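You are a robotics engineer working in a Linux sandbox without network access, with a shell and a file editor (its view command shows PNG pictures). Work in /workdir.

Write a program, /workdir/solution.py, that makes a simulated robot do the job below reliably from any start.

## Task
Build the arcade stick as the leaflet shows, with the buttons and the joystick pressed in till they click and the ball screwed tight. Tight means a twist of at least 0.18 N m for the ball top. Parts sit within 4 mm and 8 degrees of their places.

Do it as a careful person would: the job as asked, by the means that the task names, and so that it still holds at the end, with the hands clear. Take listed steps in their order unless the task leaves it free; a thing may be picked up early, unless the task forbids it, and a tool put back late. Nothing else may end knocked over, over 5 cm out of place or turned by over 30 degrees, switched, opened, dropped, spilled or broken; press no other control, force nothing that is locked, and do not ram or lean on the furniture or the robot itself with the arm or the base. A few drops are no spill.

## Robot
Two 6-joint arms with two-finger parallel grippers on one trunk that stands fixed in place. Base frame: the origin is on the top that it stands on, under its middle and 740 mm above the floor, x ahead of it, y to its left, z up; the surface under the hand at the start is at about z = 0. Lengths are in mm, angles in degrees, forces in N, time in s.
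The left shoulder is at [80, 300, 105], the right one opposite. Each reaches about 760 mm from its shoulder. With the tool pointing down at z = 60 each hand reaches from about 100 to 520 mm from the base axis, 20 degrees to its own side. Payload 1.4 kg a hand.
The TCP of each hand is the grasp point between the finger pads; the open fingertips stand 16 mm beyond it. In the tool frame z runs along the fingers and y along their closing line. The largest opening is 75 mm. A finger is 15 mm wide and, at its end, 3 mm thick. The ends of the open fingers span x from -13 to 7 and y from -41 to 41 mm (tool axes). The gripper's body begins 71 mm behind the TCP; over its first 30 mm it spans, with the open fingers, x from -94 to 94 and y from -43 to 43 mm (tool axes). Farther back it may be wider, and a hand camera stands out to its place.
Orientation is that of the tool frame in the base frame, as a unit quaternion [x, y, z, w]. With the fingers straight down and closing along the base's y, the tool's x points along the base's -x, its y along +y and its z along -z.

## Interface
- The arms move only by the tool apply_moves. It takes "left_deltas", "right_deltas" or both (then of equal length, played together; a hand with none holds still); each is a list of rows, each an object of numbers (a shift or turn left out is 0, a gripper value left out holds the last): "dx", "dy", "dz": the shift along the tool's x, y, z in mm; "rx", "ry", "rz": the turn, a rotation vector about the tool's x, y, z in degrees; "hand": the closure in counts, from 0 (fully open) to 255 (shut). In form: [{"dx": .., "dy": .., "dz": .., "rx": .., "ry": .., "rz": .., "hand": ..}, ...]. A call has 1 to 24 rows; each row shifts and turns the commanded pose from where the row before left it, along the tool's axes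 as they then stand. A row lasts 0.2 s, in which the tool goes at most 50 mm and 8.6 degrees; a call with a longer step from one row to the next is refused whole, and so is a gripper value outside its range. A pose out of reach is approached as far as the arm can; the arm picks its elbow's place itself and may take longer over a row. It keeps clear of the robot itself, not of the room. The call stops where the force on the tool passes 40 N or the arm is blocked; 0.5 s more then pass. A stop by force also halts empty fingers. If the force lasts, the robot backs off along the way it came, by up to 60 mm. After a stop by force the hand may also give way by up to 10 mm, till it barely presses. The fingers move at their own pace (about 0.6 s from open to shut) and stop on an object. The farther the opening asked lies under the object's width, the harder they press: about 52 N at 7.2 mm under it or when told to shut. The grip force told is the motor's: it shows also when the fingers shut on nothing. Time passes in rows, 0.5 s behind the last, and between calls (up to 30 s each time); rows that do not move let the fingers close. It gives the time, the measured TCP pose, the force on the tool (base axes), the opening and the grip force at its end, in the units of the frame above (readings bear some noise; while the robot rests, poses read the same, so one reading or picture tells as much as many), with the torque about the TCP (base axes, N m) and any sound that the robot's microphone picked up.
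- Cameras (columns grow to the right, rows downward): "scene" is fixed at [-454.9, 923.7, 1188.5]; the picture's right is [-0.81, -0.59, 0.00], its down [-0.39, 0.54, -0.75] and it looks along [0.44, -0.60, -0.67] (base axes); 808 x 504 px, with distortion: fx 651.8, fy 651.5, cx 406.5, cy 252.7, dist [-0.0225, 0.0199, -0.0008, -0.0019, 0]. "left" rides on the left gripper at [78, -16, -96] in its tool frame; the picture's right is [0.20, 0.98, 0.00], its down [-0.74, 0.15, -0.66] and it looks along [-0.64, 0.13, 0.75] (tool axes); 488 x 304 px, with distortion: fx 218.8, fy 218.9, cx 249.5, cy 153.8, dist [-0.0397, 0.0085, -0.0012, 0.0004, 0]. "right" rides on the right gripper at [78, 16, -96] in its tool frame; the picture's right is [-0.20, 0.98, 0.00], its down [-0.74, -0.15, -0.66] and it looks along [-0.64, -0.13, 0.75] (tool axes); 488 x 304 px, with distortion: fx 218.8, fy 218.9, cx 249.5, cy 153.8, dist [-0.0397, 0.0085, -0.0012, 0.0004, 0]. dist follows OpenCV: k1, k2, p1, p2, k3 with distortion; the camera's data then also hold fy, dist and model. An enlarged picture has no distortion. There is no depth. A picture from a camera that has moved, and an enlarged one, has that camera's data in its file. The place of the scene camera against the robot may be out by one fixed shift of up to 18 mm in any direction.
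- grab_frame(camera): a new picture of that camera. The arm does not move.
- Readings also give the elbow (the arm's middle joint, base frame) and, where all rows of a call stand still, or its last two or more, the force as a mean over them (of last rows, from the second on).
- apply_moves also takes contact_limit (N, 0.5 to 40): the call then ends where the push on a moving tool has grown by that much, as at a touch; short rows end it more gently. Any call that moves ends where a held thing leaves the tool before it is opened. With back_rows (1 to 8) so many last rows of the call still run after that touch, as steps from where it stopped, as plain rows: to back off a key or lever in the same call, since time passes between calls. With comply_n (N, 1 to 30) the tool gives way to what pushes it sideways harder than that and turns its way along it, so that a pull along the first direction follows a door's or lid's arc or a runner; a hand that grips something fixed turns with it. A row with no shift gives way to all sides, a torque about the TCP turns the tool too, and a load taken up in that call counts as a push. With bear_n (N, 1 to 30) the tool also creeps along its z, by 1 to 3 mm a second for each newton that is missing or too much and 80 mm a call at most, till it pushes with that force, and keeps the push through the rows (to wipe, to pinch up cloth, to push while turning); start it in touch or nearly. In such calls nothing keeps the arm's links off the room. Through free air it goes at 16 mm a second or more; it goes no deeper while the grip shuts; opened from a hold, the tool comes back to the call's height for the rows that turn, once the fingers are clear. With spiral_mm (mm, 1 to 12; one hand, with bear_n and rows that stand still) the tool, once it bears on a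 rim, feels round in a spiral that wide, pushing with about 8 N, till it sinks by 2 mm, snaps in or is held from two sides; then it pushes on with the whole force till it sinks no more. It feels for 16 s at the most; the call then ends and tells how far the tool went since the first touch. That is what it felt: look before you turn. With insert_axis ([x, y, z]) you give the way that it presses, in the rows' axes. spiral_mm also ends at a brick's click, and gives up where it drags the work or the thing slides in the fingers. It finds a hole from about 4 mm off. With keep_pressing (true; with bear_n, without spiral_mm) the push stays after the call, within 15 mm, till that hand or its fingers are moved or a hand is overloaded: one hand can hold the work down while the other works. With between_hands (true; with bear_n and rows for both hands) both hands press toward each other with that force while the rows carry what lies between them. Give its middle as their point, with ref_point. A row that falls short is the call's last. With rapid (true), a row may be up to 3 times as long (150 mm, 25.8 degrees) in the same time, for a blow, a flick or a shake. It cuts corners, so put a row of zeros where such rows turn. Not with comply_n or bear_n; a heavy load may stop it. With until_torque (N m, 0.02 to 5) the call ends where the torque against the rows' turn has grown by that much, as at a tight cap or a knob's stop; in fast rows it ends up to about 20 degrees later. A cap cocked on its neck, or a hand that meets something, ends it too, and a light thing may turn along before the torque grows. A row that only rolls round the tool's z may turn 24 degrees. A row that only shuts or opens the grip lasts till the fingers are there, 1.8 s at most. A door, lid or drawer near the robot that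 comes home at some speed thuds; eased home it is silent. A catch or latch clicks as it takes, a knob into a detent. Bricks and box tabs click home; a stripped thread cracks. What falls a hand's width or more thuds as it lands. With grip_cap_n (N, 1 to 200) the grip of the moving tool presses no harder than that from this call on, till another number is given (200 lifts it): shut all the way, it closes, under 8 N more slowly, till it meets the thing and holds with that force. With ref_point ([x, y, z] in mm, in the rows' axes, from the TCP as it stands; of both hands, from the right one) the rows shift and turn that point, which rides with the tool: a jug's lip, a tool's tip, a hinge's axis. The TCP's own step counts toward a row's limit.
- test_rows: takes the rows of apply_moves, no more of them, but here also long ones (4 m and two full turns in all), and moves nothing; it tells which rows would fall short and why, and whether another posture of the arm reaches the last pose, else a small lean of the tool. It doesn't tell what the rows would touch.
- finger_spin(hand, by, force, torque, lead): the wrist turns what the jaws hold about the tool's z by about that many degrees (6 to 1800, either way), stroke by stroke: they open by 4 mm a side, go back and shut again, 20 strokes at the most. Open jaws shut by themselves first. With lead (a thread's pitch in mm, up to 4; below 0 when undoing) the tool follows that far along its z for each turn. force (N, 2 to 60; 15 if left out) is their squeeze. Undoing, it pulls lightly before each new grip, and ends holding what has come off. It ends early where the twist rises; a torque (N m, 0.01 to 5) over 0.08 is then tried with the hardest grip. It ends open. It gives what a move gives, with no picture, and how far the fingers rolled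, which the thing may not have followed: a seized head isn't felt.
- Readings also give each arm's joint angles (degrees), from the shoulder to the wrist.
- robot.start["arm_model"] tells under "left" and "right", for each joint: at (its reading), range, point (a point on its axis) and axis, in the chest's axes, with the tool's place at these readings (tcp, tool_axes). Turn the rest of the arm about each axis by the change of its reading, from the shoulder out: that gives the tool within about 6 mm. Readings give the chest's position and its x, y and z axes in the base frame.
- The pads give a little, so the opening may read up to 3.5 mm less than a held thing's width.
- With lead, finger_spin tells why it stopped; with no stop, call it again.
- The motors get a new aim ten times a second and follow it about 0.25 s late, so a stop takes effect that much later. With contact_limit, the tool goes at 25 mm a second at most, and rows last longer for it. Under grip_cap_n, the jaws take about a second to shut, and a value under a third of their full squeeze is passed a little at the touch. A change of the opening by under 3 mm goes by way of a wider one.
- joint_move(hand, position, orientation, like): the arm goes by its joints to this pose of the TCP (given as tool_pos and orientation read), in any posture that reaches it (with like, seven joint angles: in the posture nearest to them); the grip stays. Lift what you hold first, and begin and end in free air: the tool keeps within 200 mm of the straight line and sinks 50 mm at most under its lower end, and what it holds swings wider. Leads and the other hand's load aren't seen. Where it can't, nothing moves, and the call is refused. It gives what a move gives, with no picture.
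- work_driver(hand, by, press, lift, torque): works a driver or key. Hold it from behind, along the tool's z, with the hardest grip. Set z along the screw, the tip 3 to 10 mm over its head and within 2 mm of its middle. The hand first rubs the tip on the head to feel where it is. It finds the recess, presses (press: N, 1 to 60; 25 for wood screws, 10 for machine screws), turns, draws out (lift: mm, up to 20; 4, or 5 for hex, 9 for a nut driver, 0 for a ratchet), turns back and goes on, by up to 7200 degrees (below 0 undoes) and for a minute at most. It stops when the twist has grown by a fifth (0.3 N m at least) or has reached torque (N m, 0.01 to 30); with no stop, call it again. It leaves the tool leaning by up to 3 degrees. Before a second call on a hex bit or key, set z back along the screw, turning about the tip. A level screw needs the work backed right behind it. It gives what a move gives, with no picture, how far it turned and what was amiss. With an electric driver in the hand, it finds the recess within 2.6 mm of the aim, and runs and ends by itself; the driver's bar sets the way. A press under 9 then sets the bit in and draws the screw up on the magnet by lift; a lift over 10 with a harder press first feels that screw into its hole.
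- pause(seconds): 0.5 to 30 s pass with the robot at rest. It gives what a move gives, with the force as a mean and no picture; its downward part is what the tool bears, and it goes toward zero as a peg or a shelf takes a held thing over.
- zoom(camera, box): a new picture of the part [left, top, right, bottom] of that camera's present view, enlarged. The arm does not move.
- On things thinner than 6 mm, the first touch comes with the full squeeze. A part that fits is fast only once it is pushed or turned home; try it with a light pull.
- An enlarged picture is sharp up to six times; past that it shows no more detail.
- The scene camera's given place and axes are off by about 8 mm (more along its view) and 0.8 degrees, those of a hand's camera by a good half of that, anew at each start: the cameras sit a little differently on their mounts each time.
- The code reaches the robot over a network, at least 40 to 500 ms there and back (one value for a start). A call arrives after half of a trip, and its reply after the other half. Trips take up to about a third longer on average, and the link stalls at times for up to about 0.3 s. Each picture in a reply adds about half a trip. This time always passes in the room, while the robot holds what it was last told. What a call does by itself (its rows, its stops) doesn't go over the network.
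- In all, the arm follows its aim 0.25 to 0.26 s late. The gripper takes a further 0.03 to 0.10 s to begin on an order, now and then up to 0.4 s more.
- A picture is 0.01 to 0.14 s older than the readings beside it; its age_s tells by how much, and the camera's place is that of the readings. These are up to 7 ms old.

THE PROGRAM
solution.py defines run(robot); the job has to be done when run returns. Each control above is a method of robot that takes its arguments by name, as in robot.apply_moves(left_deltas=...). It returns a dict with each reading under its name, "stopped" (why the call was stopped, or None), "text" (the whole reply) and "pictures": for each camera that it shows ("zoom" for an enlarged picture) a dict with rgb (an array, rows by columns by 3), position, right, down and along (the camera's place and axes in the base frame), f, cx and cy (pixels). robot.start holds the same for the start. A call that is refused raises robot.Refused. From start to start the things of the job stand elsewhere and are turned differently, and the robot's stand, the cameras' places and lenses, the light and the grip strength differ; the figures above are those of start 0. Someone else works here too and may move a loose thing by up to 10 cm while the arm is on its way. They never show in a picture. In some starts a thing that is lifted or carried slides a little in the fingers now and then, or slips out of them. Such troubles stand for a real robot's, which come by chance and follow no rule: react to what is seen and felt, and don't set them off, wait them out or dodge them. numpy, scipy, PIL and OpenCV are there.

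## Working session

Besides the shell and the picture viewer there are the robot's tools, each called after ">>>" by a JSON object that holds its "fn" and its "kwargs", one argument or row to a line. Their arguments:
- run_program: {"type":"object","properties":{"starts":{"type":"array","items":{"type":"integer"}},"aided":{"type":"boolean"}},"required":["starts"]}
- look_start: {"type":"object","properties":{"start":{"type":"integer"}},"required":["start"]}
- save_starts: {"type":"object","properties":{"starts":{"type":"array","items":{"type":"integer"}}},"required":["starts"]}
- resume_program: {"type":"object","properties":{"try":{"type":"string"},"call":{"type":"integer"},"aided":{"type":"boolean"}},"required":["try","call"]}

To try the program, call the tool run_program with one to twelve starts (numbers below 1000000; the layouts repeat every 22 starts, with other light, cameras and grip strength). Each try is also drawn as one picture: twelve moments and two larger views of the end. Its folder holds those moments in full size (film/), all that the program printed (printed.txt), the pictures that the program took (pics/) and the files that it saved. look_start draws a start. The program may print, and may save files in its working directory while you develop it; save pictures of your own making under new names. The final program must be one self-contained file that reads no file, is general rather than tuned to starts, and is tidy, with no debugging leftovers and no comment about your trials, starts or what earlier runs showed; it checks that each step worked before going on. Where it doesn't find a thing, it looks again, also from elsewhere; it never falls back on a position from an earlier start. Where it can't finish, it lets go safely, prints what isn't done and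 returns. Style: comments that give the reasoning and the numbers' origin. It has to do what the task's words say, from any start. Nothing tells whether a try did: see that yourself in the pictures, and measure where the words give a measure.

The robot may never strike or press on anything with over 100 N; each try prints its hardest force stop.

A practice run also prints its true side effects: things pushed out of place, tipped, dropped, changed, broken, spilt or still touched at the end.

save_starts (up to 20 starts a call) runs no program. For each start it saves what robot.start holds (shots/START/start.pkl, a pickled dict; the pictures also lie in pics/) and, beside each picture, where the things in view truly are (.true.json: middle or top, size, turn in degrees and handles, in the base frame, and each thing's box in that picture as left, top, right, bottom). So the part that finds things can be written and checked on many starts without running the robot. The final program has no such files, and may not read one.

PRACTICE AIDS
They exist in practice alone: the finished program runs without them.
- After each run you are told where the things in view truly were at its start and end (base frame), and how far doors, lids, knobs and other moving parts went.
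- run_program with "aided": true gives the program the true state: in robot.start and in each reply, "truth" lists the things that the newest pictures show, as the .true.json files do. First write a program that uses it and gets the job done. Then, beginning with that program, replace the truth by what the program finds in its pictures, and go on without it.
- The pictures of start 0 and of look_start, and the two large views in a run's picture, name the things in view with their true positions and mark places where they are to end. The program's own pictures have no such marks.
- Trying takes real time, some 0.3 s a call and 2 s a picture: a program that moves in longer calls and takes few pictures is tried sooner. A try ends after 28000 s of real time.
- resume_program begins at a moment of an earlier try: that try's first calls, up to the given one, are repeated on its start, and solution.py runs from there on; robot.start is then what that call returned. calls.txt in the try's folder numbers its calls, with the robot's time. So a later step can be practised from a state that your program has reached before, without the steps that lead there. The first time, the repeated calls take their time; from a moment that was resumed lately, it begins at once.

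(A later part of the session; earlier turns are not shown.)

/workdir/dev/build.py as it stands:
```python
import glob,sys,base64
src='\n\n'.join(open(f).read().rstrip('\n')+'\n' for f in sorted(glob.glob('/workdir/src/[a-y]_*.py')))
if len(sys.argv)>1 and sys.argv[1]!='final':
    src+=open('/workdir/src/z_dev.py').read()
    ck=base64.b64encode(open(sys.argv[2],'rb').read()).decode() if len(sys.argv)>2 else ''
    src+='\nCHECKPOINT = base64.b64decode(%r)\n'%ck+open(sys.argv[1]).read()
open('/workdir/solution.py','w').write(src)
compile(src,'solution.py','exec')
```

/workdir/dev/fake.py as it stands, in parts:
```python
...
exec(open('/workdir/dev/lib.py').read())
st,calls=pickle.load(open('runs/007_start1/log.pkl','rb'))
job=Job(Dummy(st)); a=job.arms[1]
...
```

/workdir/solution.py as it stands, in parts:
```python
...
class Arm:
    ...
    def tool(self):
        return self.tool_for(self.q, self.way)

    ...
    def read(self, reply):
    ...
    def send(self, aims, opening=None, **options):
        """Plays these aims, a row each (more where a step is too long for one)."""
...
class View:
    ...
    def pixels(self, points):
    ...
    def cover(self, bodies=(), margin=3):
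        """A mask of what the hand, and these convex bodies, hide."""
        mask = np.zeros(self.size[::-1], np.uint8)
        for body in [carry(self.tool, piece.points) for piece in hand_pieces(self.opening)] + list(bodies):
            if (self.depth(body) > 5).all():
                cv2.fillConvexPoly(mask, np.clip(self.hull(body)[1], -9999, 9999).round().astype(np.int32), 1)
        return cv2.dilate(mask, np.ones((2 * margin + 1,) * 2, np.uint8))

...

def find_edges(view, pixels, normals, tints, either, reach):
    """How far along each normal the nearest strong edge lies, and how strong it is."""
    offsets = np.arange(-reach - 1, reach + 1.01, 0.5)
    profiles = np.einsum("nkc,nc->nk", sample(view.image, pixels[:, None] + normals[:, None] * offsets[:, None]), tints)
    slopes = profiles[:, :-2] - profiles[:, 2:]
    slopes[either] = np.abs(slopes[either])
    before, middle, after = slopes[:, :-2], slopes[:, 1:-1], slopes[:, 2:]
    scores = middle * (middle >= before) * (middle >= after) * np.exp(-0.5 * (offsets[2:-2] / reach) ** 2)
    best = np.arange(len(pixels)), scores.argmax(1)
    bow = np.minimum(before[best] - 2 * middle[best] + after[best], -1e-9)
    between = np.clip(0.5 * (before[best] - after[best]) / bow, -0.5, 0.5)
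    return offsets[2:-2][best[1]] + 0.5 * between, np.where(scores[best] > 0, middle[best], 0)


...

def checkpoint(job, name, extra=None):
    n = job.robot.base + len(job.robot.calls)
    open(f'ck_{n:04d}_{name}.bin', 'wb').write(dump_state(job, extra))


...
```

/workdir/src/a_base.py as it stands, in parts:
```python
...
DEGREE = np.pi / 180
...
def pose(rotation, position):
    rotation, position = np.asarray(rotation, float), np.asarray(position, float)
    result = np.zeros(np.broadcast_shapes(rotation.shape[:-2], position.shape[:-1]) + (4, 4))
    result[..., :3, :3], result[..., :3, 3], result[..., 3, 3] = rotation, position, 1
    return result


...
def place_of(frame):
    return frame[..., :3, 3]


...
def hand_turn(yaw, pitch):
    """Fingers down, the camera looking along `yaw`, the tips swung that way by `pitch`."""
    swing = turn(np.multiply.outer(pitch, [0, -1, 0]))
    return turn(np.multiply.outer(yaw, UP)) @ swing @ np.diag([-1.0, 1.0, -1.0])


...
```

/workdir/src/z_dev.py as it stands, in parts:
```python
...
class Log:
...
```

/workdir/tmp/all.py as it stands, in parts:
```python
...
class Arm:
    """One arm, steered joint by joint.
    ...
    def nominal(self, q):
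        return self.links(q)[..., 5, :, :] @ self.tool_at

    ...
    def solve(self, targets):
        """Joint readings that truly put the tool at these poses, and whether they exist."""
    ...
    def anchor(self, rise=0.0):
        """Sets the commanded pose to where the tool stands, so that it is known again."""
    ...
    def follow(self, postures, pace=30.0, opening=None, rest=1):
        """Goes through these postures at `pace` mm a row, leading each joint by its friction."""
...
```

View /workdir/runs/013_start1/film.png

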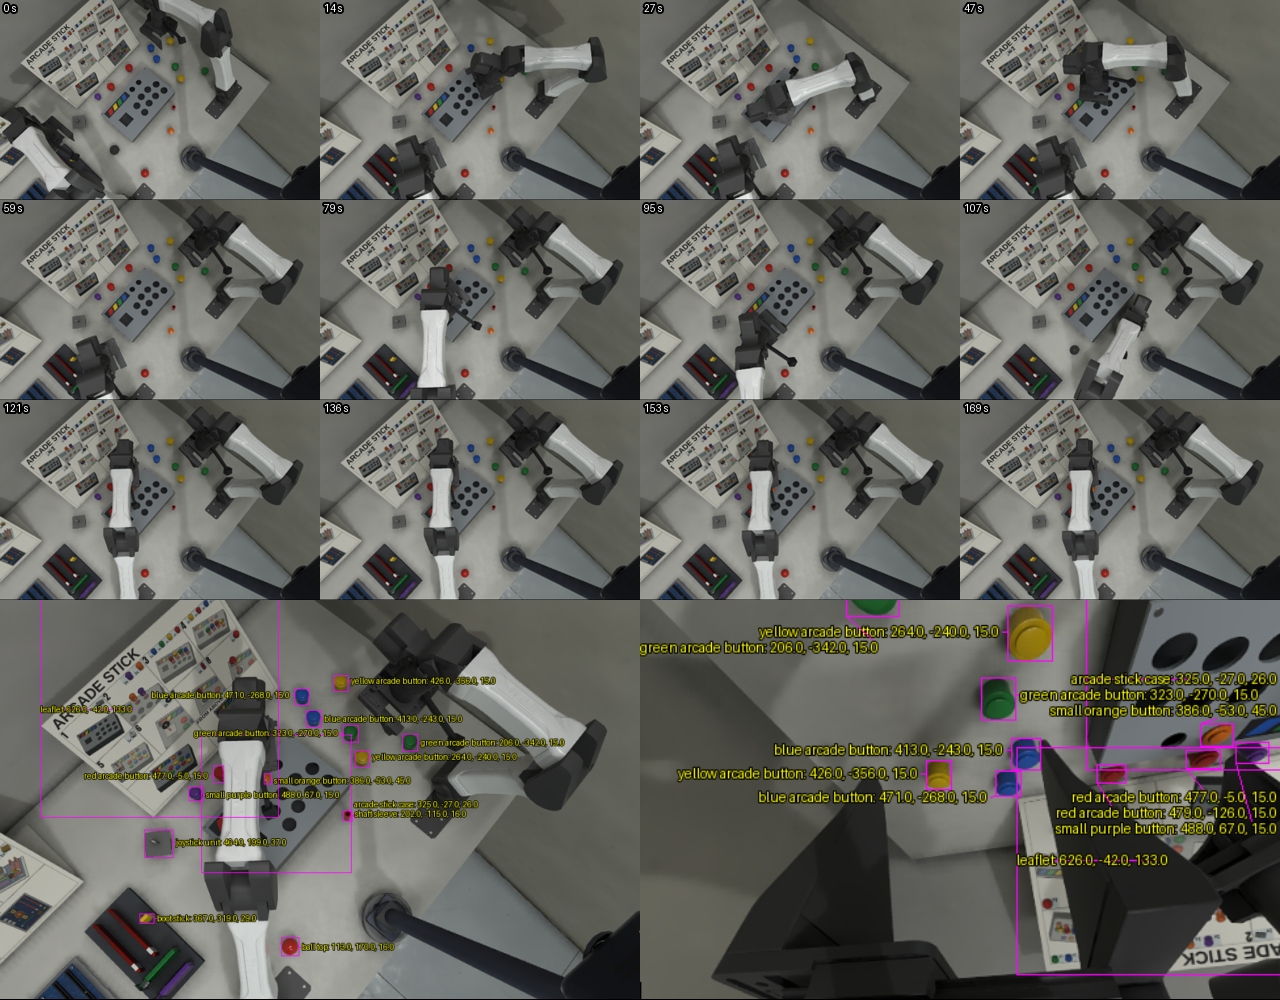

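```bash
cd /workdir && head -c 1500 runs/013_start1/printed.txt; ls runs/013_start1 runs/013_start1/pics | head -30 | tr '\n' ' '; cat > dev/replay.py <<'E'
"""replay(run): runs the run's own solution.py against its log; hooks get the namespace first."""
import pickle,glob,sys,time,os,cv2,numpy as np
class Done(BaseException): pass
class Replay:
    class Refused(Exception): pass
    def __init__(s,d,stop=None):
        s.start,s.calls=pickle.load(open(d+'/log.pkl','rb')); s.n=0; s.stop=stop
    def __getattr__(s,name):
        def f(**k):
            if s.n>=len(s.calls) or (s.stop and s.n>=s.stop): raise Done()
            n,kk,r=s.calls[s.n]; s.n+=1
            if n!=name: print('DIVERGED at',s.n,n,name); raise Done()
            if isinstance(r,str): raise s.Refused(r)
            r=dict(r)
            if 'pictures' in r: r['pictures']={a:dict(p,rgb=cv2.imdecode(p['rgb'],1)) for a,p in r['pictures'].items()}
            return r
        return f
def replay(d,hook=None,stop=None,quiet=True):
    d=glob.glob(f'/workdir/runs/{d}*')[0]; import types
    m=types.ModuleType('sol'); sys.modules['sol']=m; g=m.__dict__
    exec(compile(open(d+'/solution.py').read(),d+'/solution.py','exec'),g)
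    g['Log'].save=lambda s:None; g['checkpoint']=lambda *a,**k:None
    if quiet: g['print']=lambda *a,**k:None
    r=Replay(d,stop)
    if hook: hook(g,r)
    try: g['run'](r)
    except Done: pass
    return g
def show(v,k=1,gain=200): return cv2.resize(np.clip(v.image*gain,0,255).astype(np.uint8),None,fx=k,fy=k,interpolation=cv2.INTER_CUBIC)
def sheet(ims,cols,name='/workdir/tmp/a.png'):
    h=max(i.shape[0] for i in ims); w=max(i.shape[1] for i in ims); W=np.zeros((h*((len(ims)+cols-1)//cols),w*cols,3),np.uint8)
    for n,i in enumerate(ims): W[n//cols*h:n//cols*h+i.shape[0],n%cols*w:n%cols*w+i.shape[1]]=i
    cv2.imwrite(name,W[...,::-1])
def fits_hook(store,k=1,lo=0,hi=10**9):
    """draws every fit into its picture: green = edge found, magenta = not"""
    def hook(g,r):
        real=g['fit']
        def fit(view,frame,pieces,spread,reach,pivot=None,mask=None):
            f=real(view,frame,pieces,spread,reach,pivot,mask)
            if lo<=r.n<=hi:
                im=store.setdefault((r.n,id(view)),show(view,k))
                P,N,T,W,E=g['trace'](view,f.pose,pieces,view.cover() if mask is None else mask)
                if len(P)>1:
                    px=view.pixels(g['carry'](f.pose,P)); off,st=g['find_edges'](view,px,N,T,E,2)
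                    for u,ok in zip(px,(st>.012)&(abs(off)<1.1)):
                        cv2.circle(im,tuple(((u+.5)*k-.5).round().astype(int).tolist()),1,(0,255,0) if ok else (255,0,255),-1)
            return f
        g['fit']=fit
    return hook
E
cat > tmp/r.py <<'E'
exec(open('/workdir/dev/replay.py').read())
S={}; h=fits_hook(S,2,36,47)
def hook(g,r):
    h(g,r); send=g['Arm'].send
    def s2(a,aims,*p,**k):
        q=a.q; send(a,aims,*p,**k)
        if r.n>=37 and r.n<=65: print(r.n,len(aims),'lead',np.degrees(aims[-1]-q-a.bias),'moved',np.degrees(a.q-q),'tool',a.tool[:3,3])
    g['Arm'].send=s2
g=replay('013',hook)
sheet(list(S.values()),2)
E
python3 tmp/r.py
```

```text
case [321.91 -29.02  52.  ] -89.46094096162493 [0.41 0.71 0.41 0.85 0.45 1.01 0.62 0.53 0.78 0.46 0.29 0.6 ] cpu 12.430161310999999 t 94.6
[ 0.9  -0.04 -0.48 -0.39  1.93  2.55] [ 0.01 -0.01  0.12 -0.26  0.07 -0.05]
[-0.55 -0.35  0.09  1.3  -0.81 -1.13] [ 0.08  0.3  -0.3   0.07  0.02  0.07]
[('shaft sleeve', [199.0, -115.0]), ('orange button', [142.0, -27.0]), ('red button', [476.0, -129.0]), ('yellow button', [260.0, -241.0]), ('green button', [318.0, -272.0]), ('blue button', [466.0, -272.0]), ('blue button', [408.0, -245.0]), ('red button', [474.0, -7.0]), ('ball top', [112.0, 171.0]), ('yellow button', [419.0, -361.0])]
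--- orange button left 4.3 yaw 105.00007385100791 135.5390590383751 tilt 12.000000000000028
 101.6 [36] part support 0.95 n 38 moved [-0.89 -0.53 -3.85 -0.01  0.05  0.  ]
opening 25.8 56.4
 111.7 [40] held support 0.81 n 21 moved [ 1.13 -0.75  1.71 -0.58 -0.74  0.03]
 111.7 [40] case support 0.92 n 339 moved [-3.03  0.44 -1.85  0.46  0.13 -0.01]
 120.6 [47] held support 0.82 n 33 moved [-0.31  0.37  0.39  0.47  0.47  0.  ]
 120.6 [47] case support 0.92 n 308 moved [-1.15 -0.42 -0.87  0.01 -0.24 -0.03]
 120.6 [47] miss [-1.29  2.17 23.94  1.34  0.27  0.08] F [-1.2  0.4 -0.4]
 129.4 [55] held support 0.84 n 32 moved [ 0.04  0.06 -0.29  0.84  0.59  0.04]
 129.4 [55] case support 0.93 n 320 moved [-0.73 -0.41 -0.87 -0.01 -0.24  0.  ]
 129.4 [55] miss [-0.73  1.08 24.23  2.47  0.27  0.12] F [-2.3  1.7 -1.8]
 138.4 [63] held support 0.82 n 31 moved [ 0.17 -0.17 -runs/013_start1: calls.txt ck_0034_cal.bin ck_0079_seat.bin film film.png log.pkl pics printed.txt solution.py  runs/013_start1/pics: 000_left.json 000_left.png 000_right.json 000_right.png 000_scene.json 000_scene.png 001_zoom.json 001_zoom.png 002_zoom.json 002_zoom.png 010_right.json 010_right.png 013_right.json 013_right.png 017_right.json 017_right.png 021_right.json 021_right.png 37 9 lead [  0.83   4.5   13.61 -16.69   0.67   0.96] moved [  0.57   3.37  12.86 -16.03   0.19   0.77] tool [140.56 -26.27  27.5 ]
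38 6 lead [ 0.26  1.09  0.76 -0.62  0.47  0.19] moved [ 0.05  0.06  0.   -0.1   0.08 -0.05] tool [140.67 -26.59  27.19]
39 17 lead [-27.97  29.24 -62.72  28.94   1.04   2.58] moved [-28.12  31.16 -63.04  29.47   0.74   2.22] tool [378.48 -53.8   92.97]
41 8 lead [  0.46   7.15 -10.06   7.67  -0.75   0.35] moved [ 0.15  5.58 -9.35  6.68 -0.21  0.08] tool [378.1  -54.69  88.7 ]
42 1 lead [ 0.    1.51  0.    0.89  0.62 -0.  ] moved [-0.07  0.    0.08  0.09  0.07 -0.05] tool [378.02 -53.99  88.39]
43 1 lead [ 0.    1.62  0.    0.84  0.57 -0.  ] moved [ 0.   -0.02  0.04 -0.02  0.12 -0.01] tool [378.17 -53.8   88.35]
44 1 lead [ 0.    1.77  0.    0.91  0.   -0.  ] moved [-0.02  0.8  -0.11  0.61  0.02 -0.05] tool [376.63 -51.75  82.33]
45 1 lead [ 0.   -0.    0.   -0.74  0.    0.  ] moved [-0.05 -0.02 -0.04 -0.05 -0.1   0.03] tool [376.78 -51.99  82.57]
46 1 lead [ 0.   -0.    0.   -0.76  0.    0.  ] moved [ 0.01 -0.02 -0.   -0.18 -0.03  0.01] tool [377.12 -52.51  82.69]
48 1 lead [ 0.   -0.9   0.   -0.87  0.64 -0.  ] moved [-0.06 -0.05 -0.   -0.18  0.13 -0.03] tool [378.06 -52.51  83.  ]
49 1 lead [ 0.   -1.01  0.   -0.81  0.    0.  ] moved [ 0.06  0.05 -0.58 -0.18 -0.    0.01] tool [379.59 -54.53  85.19]
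50 1 lead [0.   1.21 0.   0.74 0.48 0.  ] moved [ 0.01  0.03  0.09 -0.03 -0.02  0.01] tool [379.48 -54.5   84.75]
51 1 lead [0.   1.31 0.   0.81 0.59 0.  ] moved [-0.01  0.68 -0.6   0.92  0.09  0.  ] tool [378.38 -52.84  81.77]
52 1 lead [ 0.   -1.36  0.   -0.74  0.    0.  ] moved [-0.01  0.06 -0.77  0.15 -0.09  0.  ] tool [379.39 -54.22  84.58]
53 1 lead [0.   1.34 0.   0.74 0.55 0.  ] moved [ 0.02  0.19 -0.3   0.49  0.1   0.  ] tool [378.66 -53.22  84.3 ]
54 1 lead [ 0.   -0.    0.   -0.71  0.    0.  ] moved [-0.01  0.21 -0.16  0.11 -0.09 -0.  ] tool [378.54 -53.25  83.28]
56 1 lead [ 0.   -0.83  0.   -0.66  0.56  0.  ] moved [-0.02  0.02 -0.49  0.01  0.14 -0.01] tool [379.73 -54.02  85.2 ]
57 1 lead [0.   1.06 0.   0.54 0.   0.  ] moved [ 0.04  0.22 -0.58  0.61 -0.04  0.02] tool [378.93 -53.49  85.91]
58 1 lead [ 0.    1.15  0.   -0.63  0.5   0.  ] moved [-0.03  0.12  0.02  0.21 -0.01 -0.02] tool [378.36 -52.69  84.93]
59 1 lead [ 0.    1.02  0.   -0.93  0.55  0.  ] moved [ 0.06  0.08 -0.28  0.05  0.    0.03] tool [378.59 -53.28  85.49]
60 1 lead [ 0.    1.09  0.   -0.89  0.7  -0.  ] moved [-0.07 -0.04  0.08 -0.21  0.01 -0.03] tool [379.14 -53.48  85.48]
61 1 lead [ 0.    1.24  0.   -0.76  0.    0.  ] moved [ 0.05 -0.02  0.08 -0.67 -0.02  0.03] tool [380.66 -55.46  85.32]
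62 1 lead [ 0.    1.37  0.    0.98  0.77 -0.  ] moved [-0.01  0.23 -0.01  0.63  0.06 -0.02] tool [379.21 -53.58  83.64]
64 4 lead [0.   1.91 0.   0.   0.   0.  ] moved [ 0.05  0.16  0.11 -0.04 -0.03  0.04] tool [378.93 -53.61  82.05]
65 15 lead [ -0.12  -8.68  17.75 -12.81  -0.26  -0.17] moved [ -0.09  -6.9   15.62 -11.55   0.03   0.02] tool [379.36 -53.27  69.1 ]
Traceback (most recent call last):
  File "/workdir/runs/013_start1/solution.py", line 1417, in run
    cost, arm, part, take, put = job.plan(seat, parts)
    ^^^^^^^^^^^^^^^^^^^^^^^^^^
ValueError: not enough values to unpack (expected 5, got 1)
```

View /workdir/tmp/a.png

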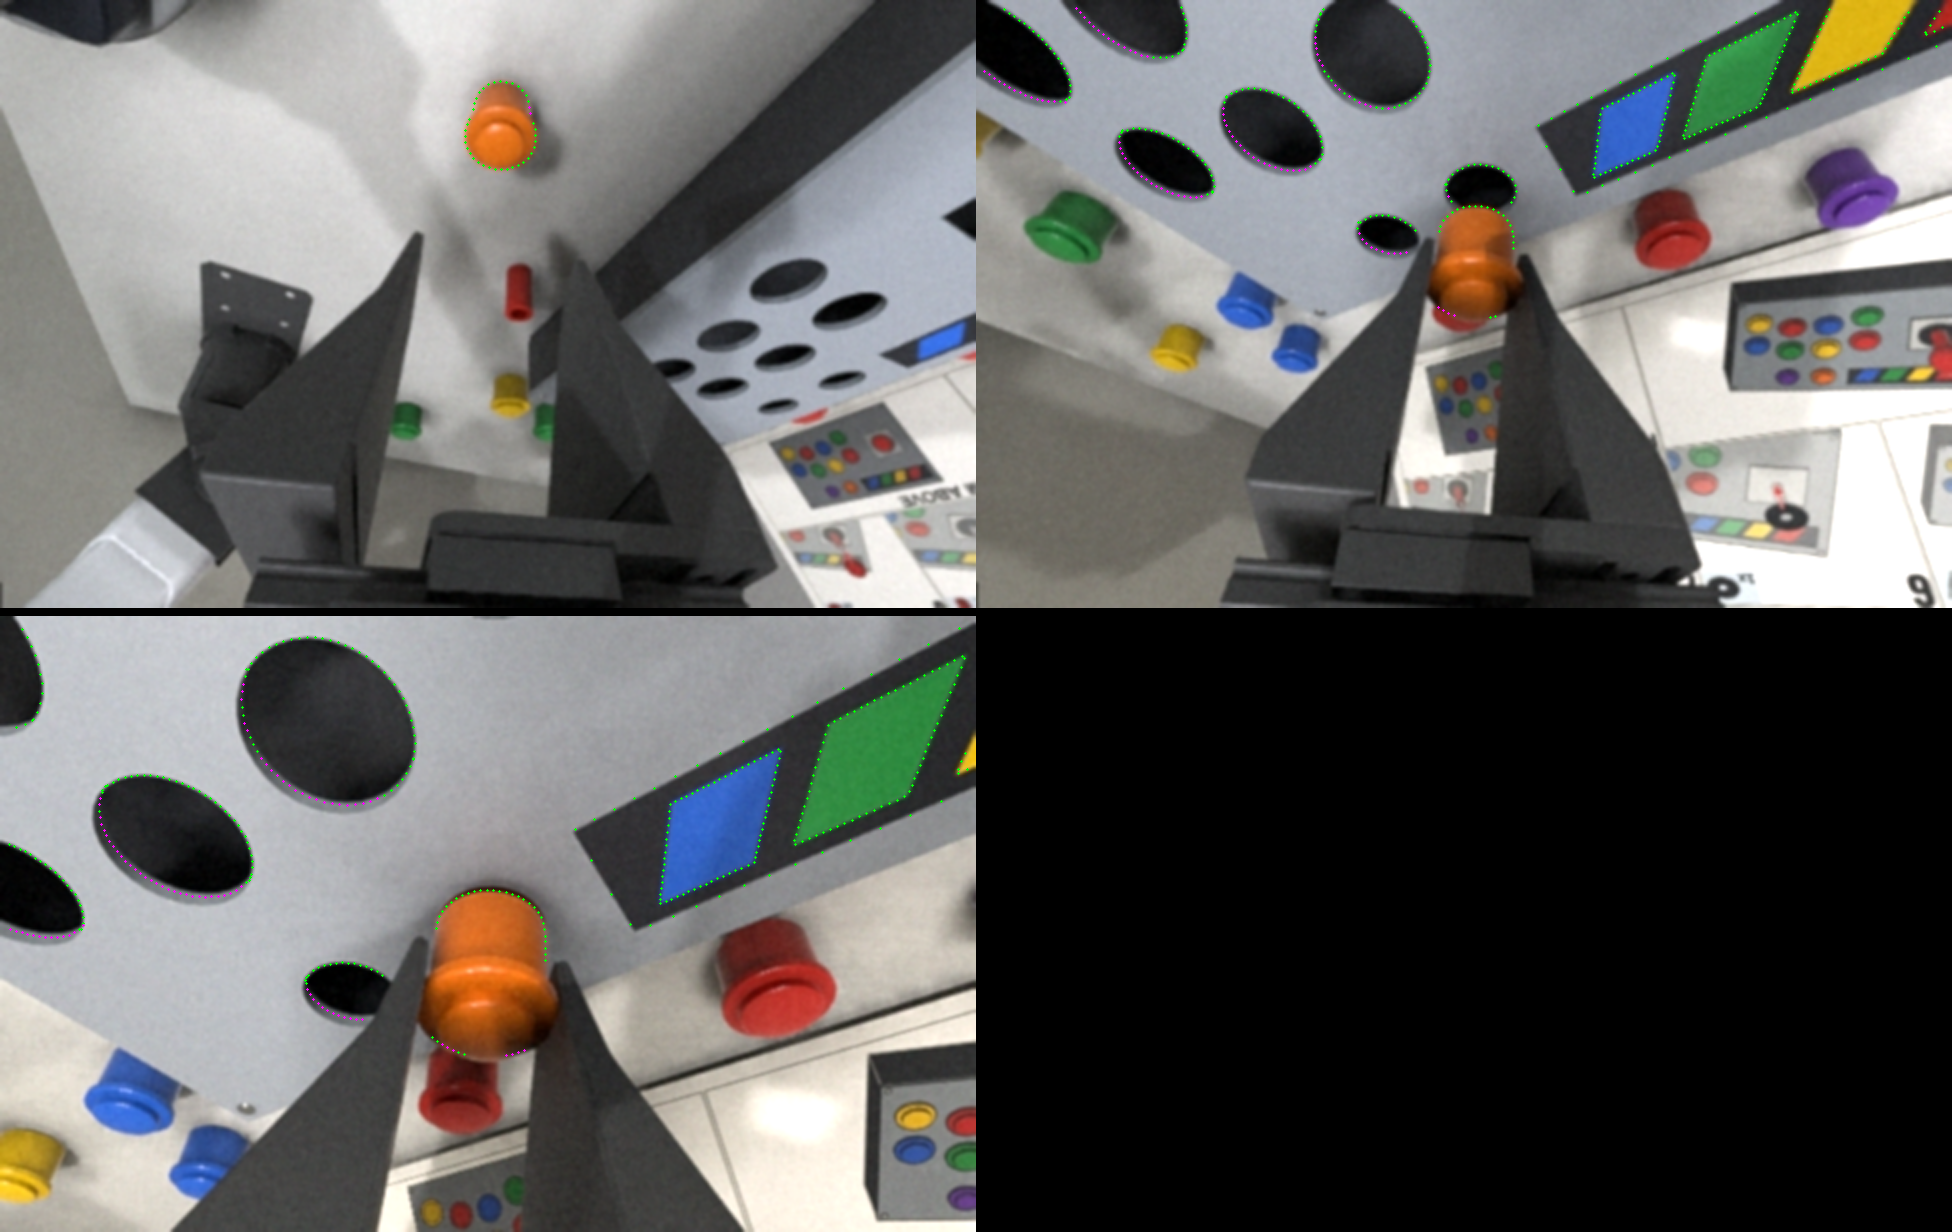

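```bash
cd /workdir && cat > dev/m2.py <<'E'
def run(robot):
    robot = Log(robot); rng = np.random.default_rng(2)
    try:
        a = Arm(robot, 'right'); a.anchor()
        g = a.solve(pose(hand_turn(30 * DEGREE, 0), [330, -140, 100]))[0]; a.follow([a.q, g])
        def jm(aim):
            T = a.nominal(aim); a.read(robot.joint_move(hand='right', position=place_of(T).tolist(), orientation=Rotation.from_matrix(T[:3, :3]).as_quat().tolist())); a.aim = aim
        amp = np.radians([.8, 2, 2, 1.3, 1, 1.3])
        for name, go in (('joint_move', jm), ('rows', lambda aim: a.send([aim]))):
            out = []; t0 = robot.t
            for t in list(np.arange(0, -1.01, -.25)) + list(np.arange(-1, 1.51, .1)):
                go(g + amp * t); out.append(np.degrees(a.aim - a.q))
            out = np.array(out); print(name, robot.t - t0, len(out)); print(out[-12:]); print('mean', out[-12:].mean(0), 'sd', out[-12:].std(0))
    except Exception:
        traceback.print_exc(file=sys.stdout)
E
python3 dev/build.py dev/m2.py
```

```text
(no output)
```

>>> {"fn": "run_program", "kwargs": {
  "starts": [1]
}}

```text
start 1: the program ran to its end; ended at 74 s after 64 calls; force stops 0; side effects: none; picture: runs/014_start1/film.png
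truly, at the start (base frame, mm): arcade stick case middle [325.0, -27.0, 26.0], turned -89.0 degrees; dust washer middle [271.0, 185.0, 15.0], turned -100.0 degrees; shaft sleeve middle [202.0, -115.0, 16.0], turned -12.0 degrees; joystick unit middle [464.0, 199.0, 37.0], turned -131.0 degrees; ball top middle [113.0, 170.0, 16.0], turned 3.0 degrees; red arcade button middle [477.0, -5.0, 15.0], turned -49.0 degrees; yellow arcade button middle [264.0, -240.0, 15.0], turned 35.0 degrees; green arcade button middle [323.0, -270.0, 15.0], turned 97.0 degrees; blue arcade button middle [471.0, -268.0, 15.0], turned 3.0 degrees; green arcade button middle [206.0, -342.0, 15.0], turned -6.0 degrees; blue arcade button middle [413.0, -243.0, 15.0], turned 156.0 degrees; red arcade button middle [479.0, -126.0, 15.0], turned 96.0 degrees; yellow arcade button middle [426.0, -356.0, 15.0], turned -169.0 degrees; small orange button middle [145.0, -28.0, 15.0], turned 26.0 degrees; small purple button middle [488.0, 67.0, 15.0], turned -170.0 degrees; boot stick middle [367.0, 319.0, 29.0], turned -90.0 degrees
truly, at the end (base frame, mm): arcade stick case middle [325.0, -27.0, 26.0], turned -89.0 degrees; dust washer middle [271.0, 185.0, 15.0], turned -100.0 degrees; shaft sleeve middle [202.0, -115.0, 16.0], turned -12.0 degrees; joystick unit middle [464.0, 199.0, 37.0], turned -131.0 degrees; ball top middle [113.0, 170.0, 16.0], turned 3.0 degrees; red arcade button middle [477.0, -5.0, 15.0], turned -49.0 degrees; yellow arcade button middle [264.0, -240.0, 15.0], turned 35.0 degrees; green arcade button middle [323.0, -270.0, 15.0], turned 97.0 degrees; blue arcade button middle [471.0, -268.0, 15.0], turned 3.0 degrees; green arcade button middle [206.0, -342.0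, 15.0], turned -6.0 degrees; blue arcade button middle [413.0, -243.0, 15.0], turned 156.0 degrees; red arcade button middle [479.0, -126.0, 15.0], turned 96.0 degrees; yellow arcade button middle [426.0, -356.0, 15.0], turned -169.0 degrees; small orange button middle [145.0, -28.0, 15.0], turned 26.0 degrees; small purple button middle [488.0, 67.0, 15.0], turned -170.0 degrees; boot stick middle [367.0, 319.0, 29.0], turned -90.0 degrees
joint_move 35.099999999999994 31
[[0.18 0.92 0.52 0.57 0.48 0.4 ]
 [0.26 0.96 0.55 0.57 0.59 0.53]
 [0.31 1.15 0.45 0.72 0.51 0.38]
 [0.41 0.96 0.6  0.54 0.62 0.46]
 [0.24 0.91 0.77 0.51 0.58 0.54]
 [0.3  1.04 0.43 0.59 0.61 0.55]
 [0.36 1.09 0.4  0.73 0.61 0.56]
 [0.41 1.05 0.46 0.77 0.72 0.51]
 [0.38 1.04 0.66 0.69 0.61 0.54]
 [0.22 0.96 0.74 0.69 0.5  0.56]
 [0.26 0.87 0.68 0.57 0.56 0.39]
 [0.33 0.92 0.83 0.52 0.55 0.4 ]]
mean [0.31 0.99 0.59 0.62 0.58 0.48] sd [0.07 0.08 0.14 0.09 0.06 0.07]
rows 34.900000000000006 31
[[0.36 0.82 0.72 0.54 0.7  0.59]
 [0.27 0.95 0.65 0.59 0.58 0.33]
 [0.4  1.07 0.65 0.68 0.71 0.42]
 [0.46 0.94 0.73 0.65 0.79 0.48]
 [0.31 1.14 0.23 0.73 0.67 0.62]
 [0.38 1.08 0.41 0.7  0.55 0.36]
 [0.44 1.16 0.6  0.74 0.69 0.48]
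 [0.25 1.14 0.62 0.72 0.52 0.43]
 [0.35 0.98 0.79 0.61 0.58 0.58]
 [0.2  0.86 0.85 0.59 0.53 0.55]
 [0.26 0.92 0.67 0.57 0.5  0.5 ]
 [0.32 0.99 0.67 0.55 0.53 0.52]]
mean [0.33 1.01 0.63 0.64 0.61 0.49] sd [0.08 0.11 0.16 0.07 0.09 0.09]
```

```bash
cd /workdir && cat > tmp/q.py <<'E'
import pickle,numpy as np,cv2
np.set_printoptions(precision=2,suppress=True,linewidth=200)
o=pickle.load(open('runs/012_start2/out.pkl','rb'))
R=[x for x in o if x[0]==0]; A=np.degrees([x[1] for x in R]); Q=np.degrees([x[2] for x in R])
im=np.full((600,1500,3),255,np.uint8)
for j in range(6):
    ox,oy=j%3*500,j//3*300; s=140/np.abs(A[:,j]).max()
    for n in range(len(A)):
        cv2.circle(im,(int(ox+10+n*5),int(oy+150-A[n,j]*s)),1,(0,0,0),-1); cv2.circle(im,(int(ox+10+n*5),int(oy+150-Q[n,j]*s)),2,(0,0,255),-1)
    cv2.putText(im,f'J{j+1} amp {np.abs(A[:,j]).max():.1f}',(ox+10,oy+20),0,.5,(0,0,0))
cv2.imwrite('tmp/a.png',im)
for k in(1,-1):
    D=np.degrees([x[1]-x[2] for x in o if x[0]==k]); print(D.mean(0),D.std(0))
E
python3 tmp/q.py
```

```text
[0.49 0.94 0.66 0.39 0.56 0.57] [0.17 0.16 0.36 0.27 0.11 0.14]
[-0.36 -0.93 -0.85 -0.64 -0.64 -0.57] [0.15 0.31 0.37 0.32 0.06 0.11]
```

View /workdir/tmp/a.png

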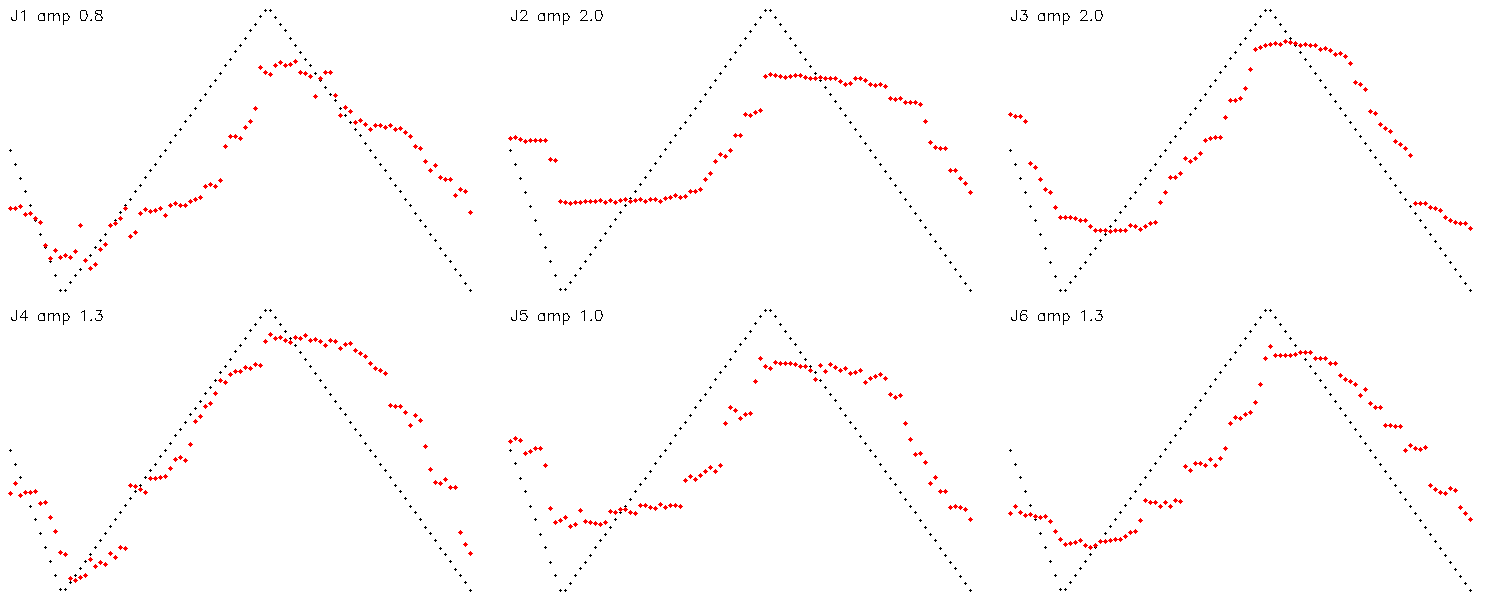

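```bash
cd /workdir && cat > dev/m2.py <<'E'
def run(robot):
    robot = Log(robot); rng = np.random.default_rng(2)
    try:
        a = Arm(robot, 'right'); a.anchor()
        g = a.solve(pose(hand_turn(30 * DEGREE, 0), [330, -140, 100]))[0]; a.follow([a.q, g])
        def jm(aim):
            T = a.nominal(aim); a.read(robot.joint_move(hand='right', position=place_of(T).tolist(), orientation=Rotation.from_matrix(T[:3, :3]).as_quat().tolist())); a.aim = aim
        amp = np.radians([.8, 1.8, 1.8, 1.3, 1, 1.3])
        for name, go in (('joint_move', jm), ('rows1', lambda aim: a.send([aim])), ('rows5', lambda aim: a.send(list(np.linspace(a.aim, aim, 5)[1:]) + [aim])), ('rows0', lambda aim: (a.send([aim]), a.send([aim] * 2)))):
            out = []; t0 = robot.t
            for t in range(16):
                go(g + amp * (-1) ** t); out.append(np.degrees(a.aim - a.q))
            out = np.array(out); print(name, round(robot.t - t0), 'up', out[2::2].mean(0), 'down', out[1::2].mean(0), 'sd', np.sqrt((out[2::2].var(0) + out[1::2].var(0)) / 2))
    except Exception:
        traceback.print_exc(file=sys.stdout)
E
python3 dev/build.py dev/m2.py
```

```text
(no output)
```

>>> {"fn": "run_program", "kwargs": {
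  "starts": [2,23]
}}

```text
start 2: the program ran to its end; ended at 93 s after 82 calls; force stops 0; side effects: none; picture: runs/015_start2/film.png
truly, at the start (base frame, mm): arcade stick case middle [345.0, 23.0, 26.0], turned -91.0 degrees; dust washer middle [447.0, 206.0, 15.0], turned -79.0 degrees; shaft sleeve middle [217.0, 305.0, 16.0], turned 28.0 degrees; joystick unit middle [482.0, 98.0, 37.0], turned 171.0 degrees; ball top middle [121.0, 115.0, 16.0], turned -174.0 degrees; red arcade button middle [146.0, -195.0, 15.0], turned 40.0 degrees; yellow arcade button middle [210.0, -147.0, 15.0], turned -50.0 degrees; green arcade button middle [411.0, -276.0, 15.0], turned 156.0 degrees; blue arcade button middle [487.0, 22.0, 15.0], turned 164.0 degrees; green arcade button middle [377.0, -350.0, 15.0], turned 3.0 degrees; blue arcade button middle [487.0, -212.0, 15.0], turned -148.0 degrees; red arcade button middle [319.0, -286.0, 15.0], turned -112.0 degrees; yellow arcade button middle [301.0, -179.0, 15.0], turned -166.0 degrees; small orange button middle [194.0, 226.0, 15.0], turned 58.0 degrees; small purple button middle [193.0, 108.0, 15.0], turned -175.0 degrees; boot stick middle [367.0, 369.0, 29.0], turned -90.0 degrees
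truly, at the end (base frame, mm): arcade stick case middle [345.0, 23.0, 26.0], turned -91.0 degrees; dust washer middle [447.0, 206.0, 15.0], turned -79.0 degrees; shaft sleeve middle [217.0, 305.0, 16.0], turned 28.0 degrees; joystick unit middle [482.0, 98.0, 37.0], turned 171.0 degrees; ball top middle [121.0, 115.0, 16.0], turned -174.0 degrees; red arcade button middle [146.0, -195.0, 15.0], turned 40.0 degrees; yellow arcade button middle [210.0, -147.0, 15.0], turned -50.0 degrees; green arcade button middle [411.0, -276.0, 15.0], turned 156.0 degrees; blue arcade button middle [487.0, 22.0, 15.0], turned 164.0 degrees; green arcade button middle [377.0, -350.0, 15.0], turned 3.0 degrees; blue arcade button middle [487.0, -212.0, 15.0], turned -148.0 degrees; red arcade button middle [319.0, -286.0, 15.0], turned -112.0 degrees; yellow arcade button middle [301.0, -179.0, 15.0], turned -166.0 degrees; small orange button middle [194.0, 226.0, 15.0], turned 58.0 degrees; small purple button middle [193.0, 108.0, 15.0], turned -175.0 degrees; boot stick middle [367.0, 369.0, 29.0], turned -90.0 degrees
joint_move 14 up [0.56 1.23 0.81 0.91 0.77 0.91] down [-0.57 -1.52 -1.33 -0.8  -0.82 -0.88] sd [0.06 0.09 0.11 0.09 0.07 0.06]
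rows1 17 up [0.49 0.55 1.25 0.53 0.73 0.86] down [-0.51 -1.56 -0.6  -1.01 -0.8  -0.78] sd [0.16 0.23 0.33 0.17 0.08 0.11]
rows5 26 up [0.4  0.96 0.84 0.45 0.5  0.56] down [-0.54 -1.18 -1.07 -0.59 -0.71 -0.61] sd [0.11 0.22 0.3  0.19 0.05 0.15]
rows0 33 up [0.44 0.66 1.19 0.26 0.57 0.58] down [-0.42 -1.27 -0.46 -0.74 -0.61 -0.48] sd [0.18 0.26 0.39 0.28 0.08 0.18]

start 23: the program ran to its end; ended at 96 s after 82 calls; force stops 0; side effects: none; picture: runs/015_start23/film.png
truly, at the start (base frame, mm): arcade stick case middle [325.0, -27.0, 26.0], turned -89.0 degrees; dust washer middle [271.0, 185.0, 15.0], turned -100.0 degrees; shaft sleeve middle [202.0, -115.0, 16.0], turned -12.0 degrees; joystick unit middle [464.0, 199.0, 37.0], turned -131.0 degrees; ball top middle [113.0, 170.0, 16.0], turned 3.0 degrees; red arcade button middle [477.0, -5.0, 15.0], turned -49.0 degrees; yellow arcade button middle [264.0, -240.0, 15.0], turned 35.0 degrees; green arcade button middle [323.0, -270.0, 15.0], turned 97.0 degrees; blue arcade button middle [471.0, -268.0, 15.0], turned 3.0 degrees; green arcade button middle [206.0, -342.0, 15.0], turned -6.0 degrees; blue arcade button middle [413.0, -243.0, 15.0], turned 156.0 degrees; red arcade button middle [479.0, -126.0, 15.0], turned 96.0 degrees; yellow arcade button middle [426.0, -356.0, 15.0], turned -169.0 degrees; small orange button middle [145.0, -28.0, 15.0], turned 26.0 degrees; small purple button middle [488.0, 67.0, 15.0], turned -170.0 degrees; boot stick middle [367.0, 319.0, 29.0], turned -90.0 degrees
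truly, at the end (base frame, mm): arcade stick case middle [325.0, -27.0, 26.0], turned -89.0 degrees; dust washer middle [271.0, 185.0, 15.0], turned -100.0 degrees; shaft sleeve middle [202.0, -115.0, 16.0], turned -12.0 degrees; joystick unit middle [464.0, 199.0, 37.0], turned -131.0 degrees; ball top middle [113.0, 170.0, 16.0], turned 3.0 degrees; red arcade button middle [477.0, -5.0, 15.0], turned -49.0 degrees; yellow arcade button middle [264.0, -240.0, 15.0], turned 35.0 degrees; green arcade button middle [323.0, -270.0, 15.0], turned 97.0 degrees; blue arcade button middle [471.0, -268.0, 15.0], turned 3.0 degrees; green arcade button middle [206.0, -342.0, 15.0], turned -6.0 degrees; blue arcade button middle [413.0, -243.0, 15.0], turned 156.0 degrees; red arcade button middle [479.0, -126.0, 15.0], turned 96.0 degrees; yellow arcade button middle [426.0, -356.0, 15.0], turned -169.0 degrees; small orange button middle [145.0, -28.0, 15.0], turned 26.0 degrees; small purple button middle [488.0, 67.0, 15.0], turned -170.0 degrees; boot stick middle [367.0, 319.0, 29.0], turned -90.0 degrees
joint_move 14 up [0.54 1.09 0.82 0.93 0.95 0.95] down [-0.46 -1.62 -1.08 -1.03 -0.89 -0.91] sd [0.05 0.1  0.1  0.08 0.07 0.06]
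rows1 17 up [0.41 0.91 0.84 0.62 0.83 0.82] down [-0.36 -1.21 -0.79 -1.   -0.87 -0.77] sd [0.07 0.16 0.24 0.14 0.11 0.07]
rows5 27 up [0.37 0.95 0.67 0.52 0.71 0.54] down [-0.38 -1.06 -0.91 -0.77 -0.71 -0.49] sd [0.06 0.12 0.16 0.11 0.04 0.09]
rows0 34 up [0.35 0.83 0.6  0.43 0.78 0.52] down [-0.35 -0.91 -0.79 -0.8  -0.72 -0.56] sd [0.07 0.12 0.21 0.11 0.05 0.09]
```

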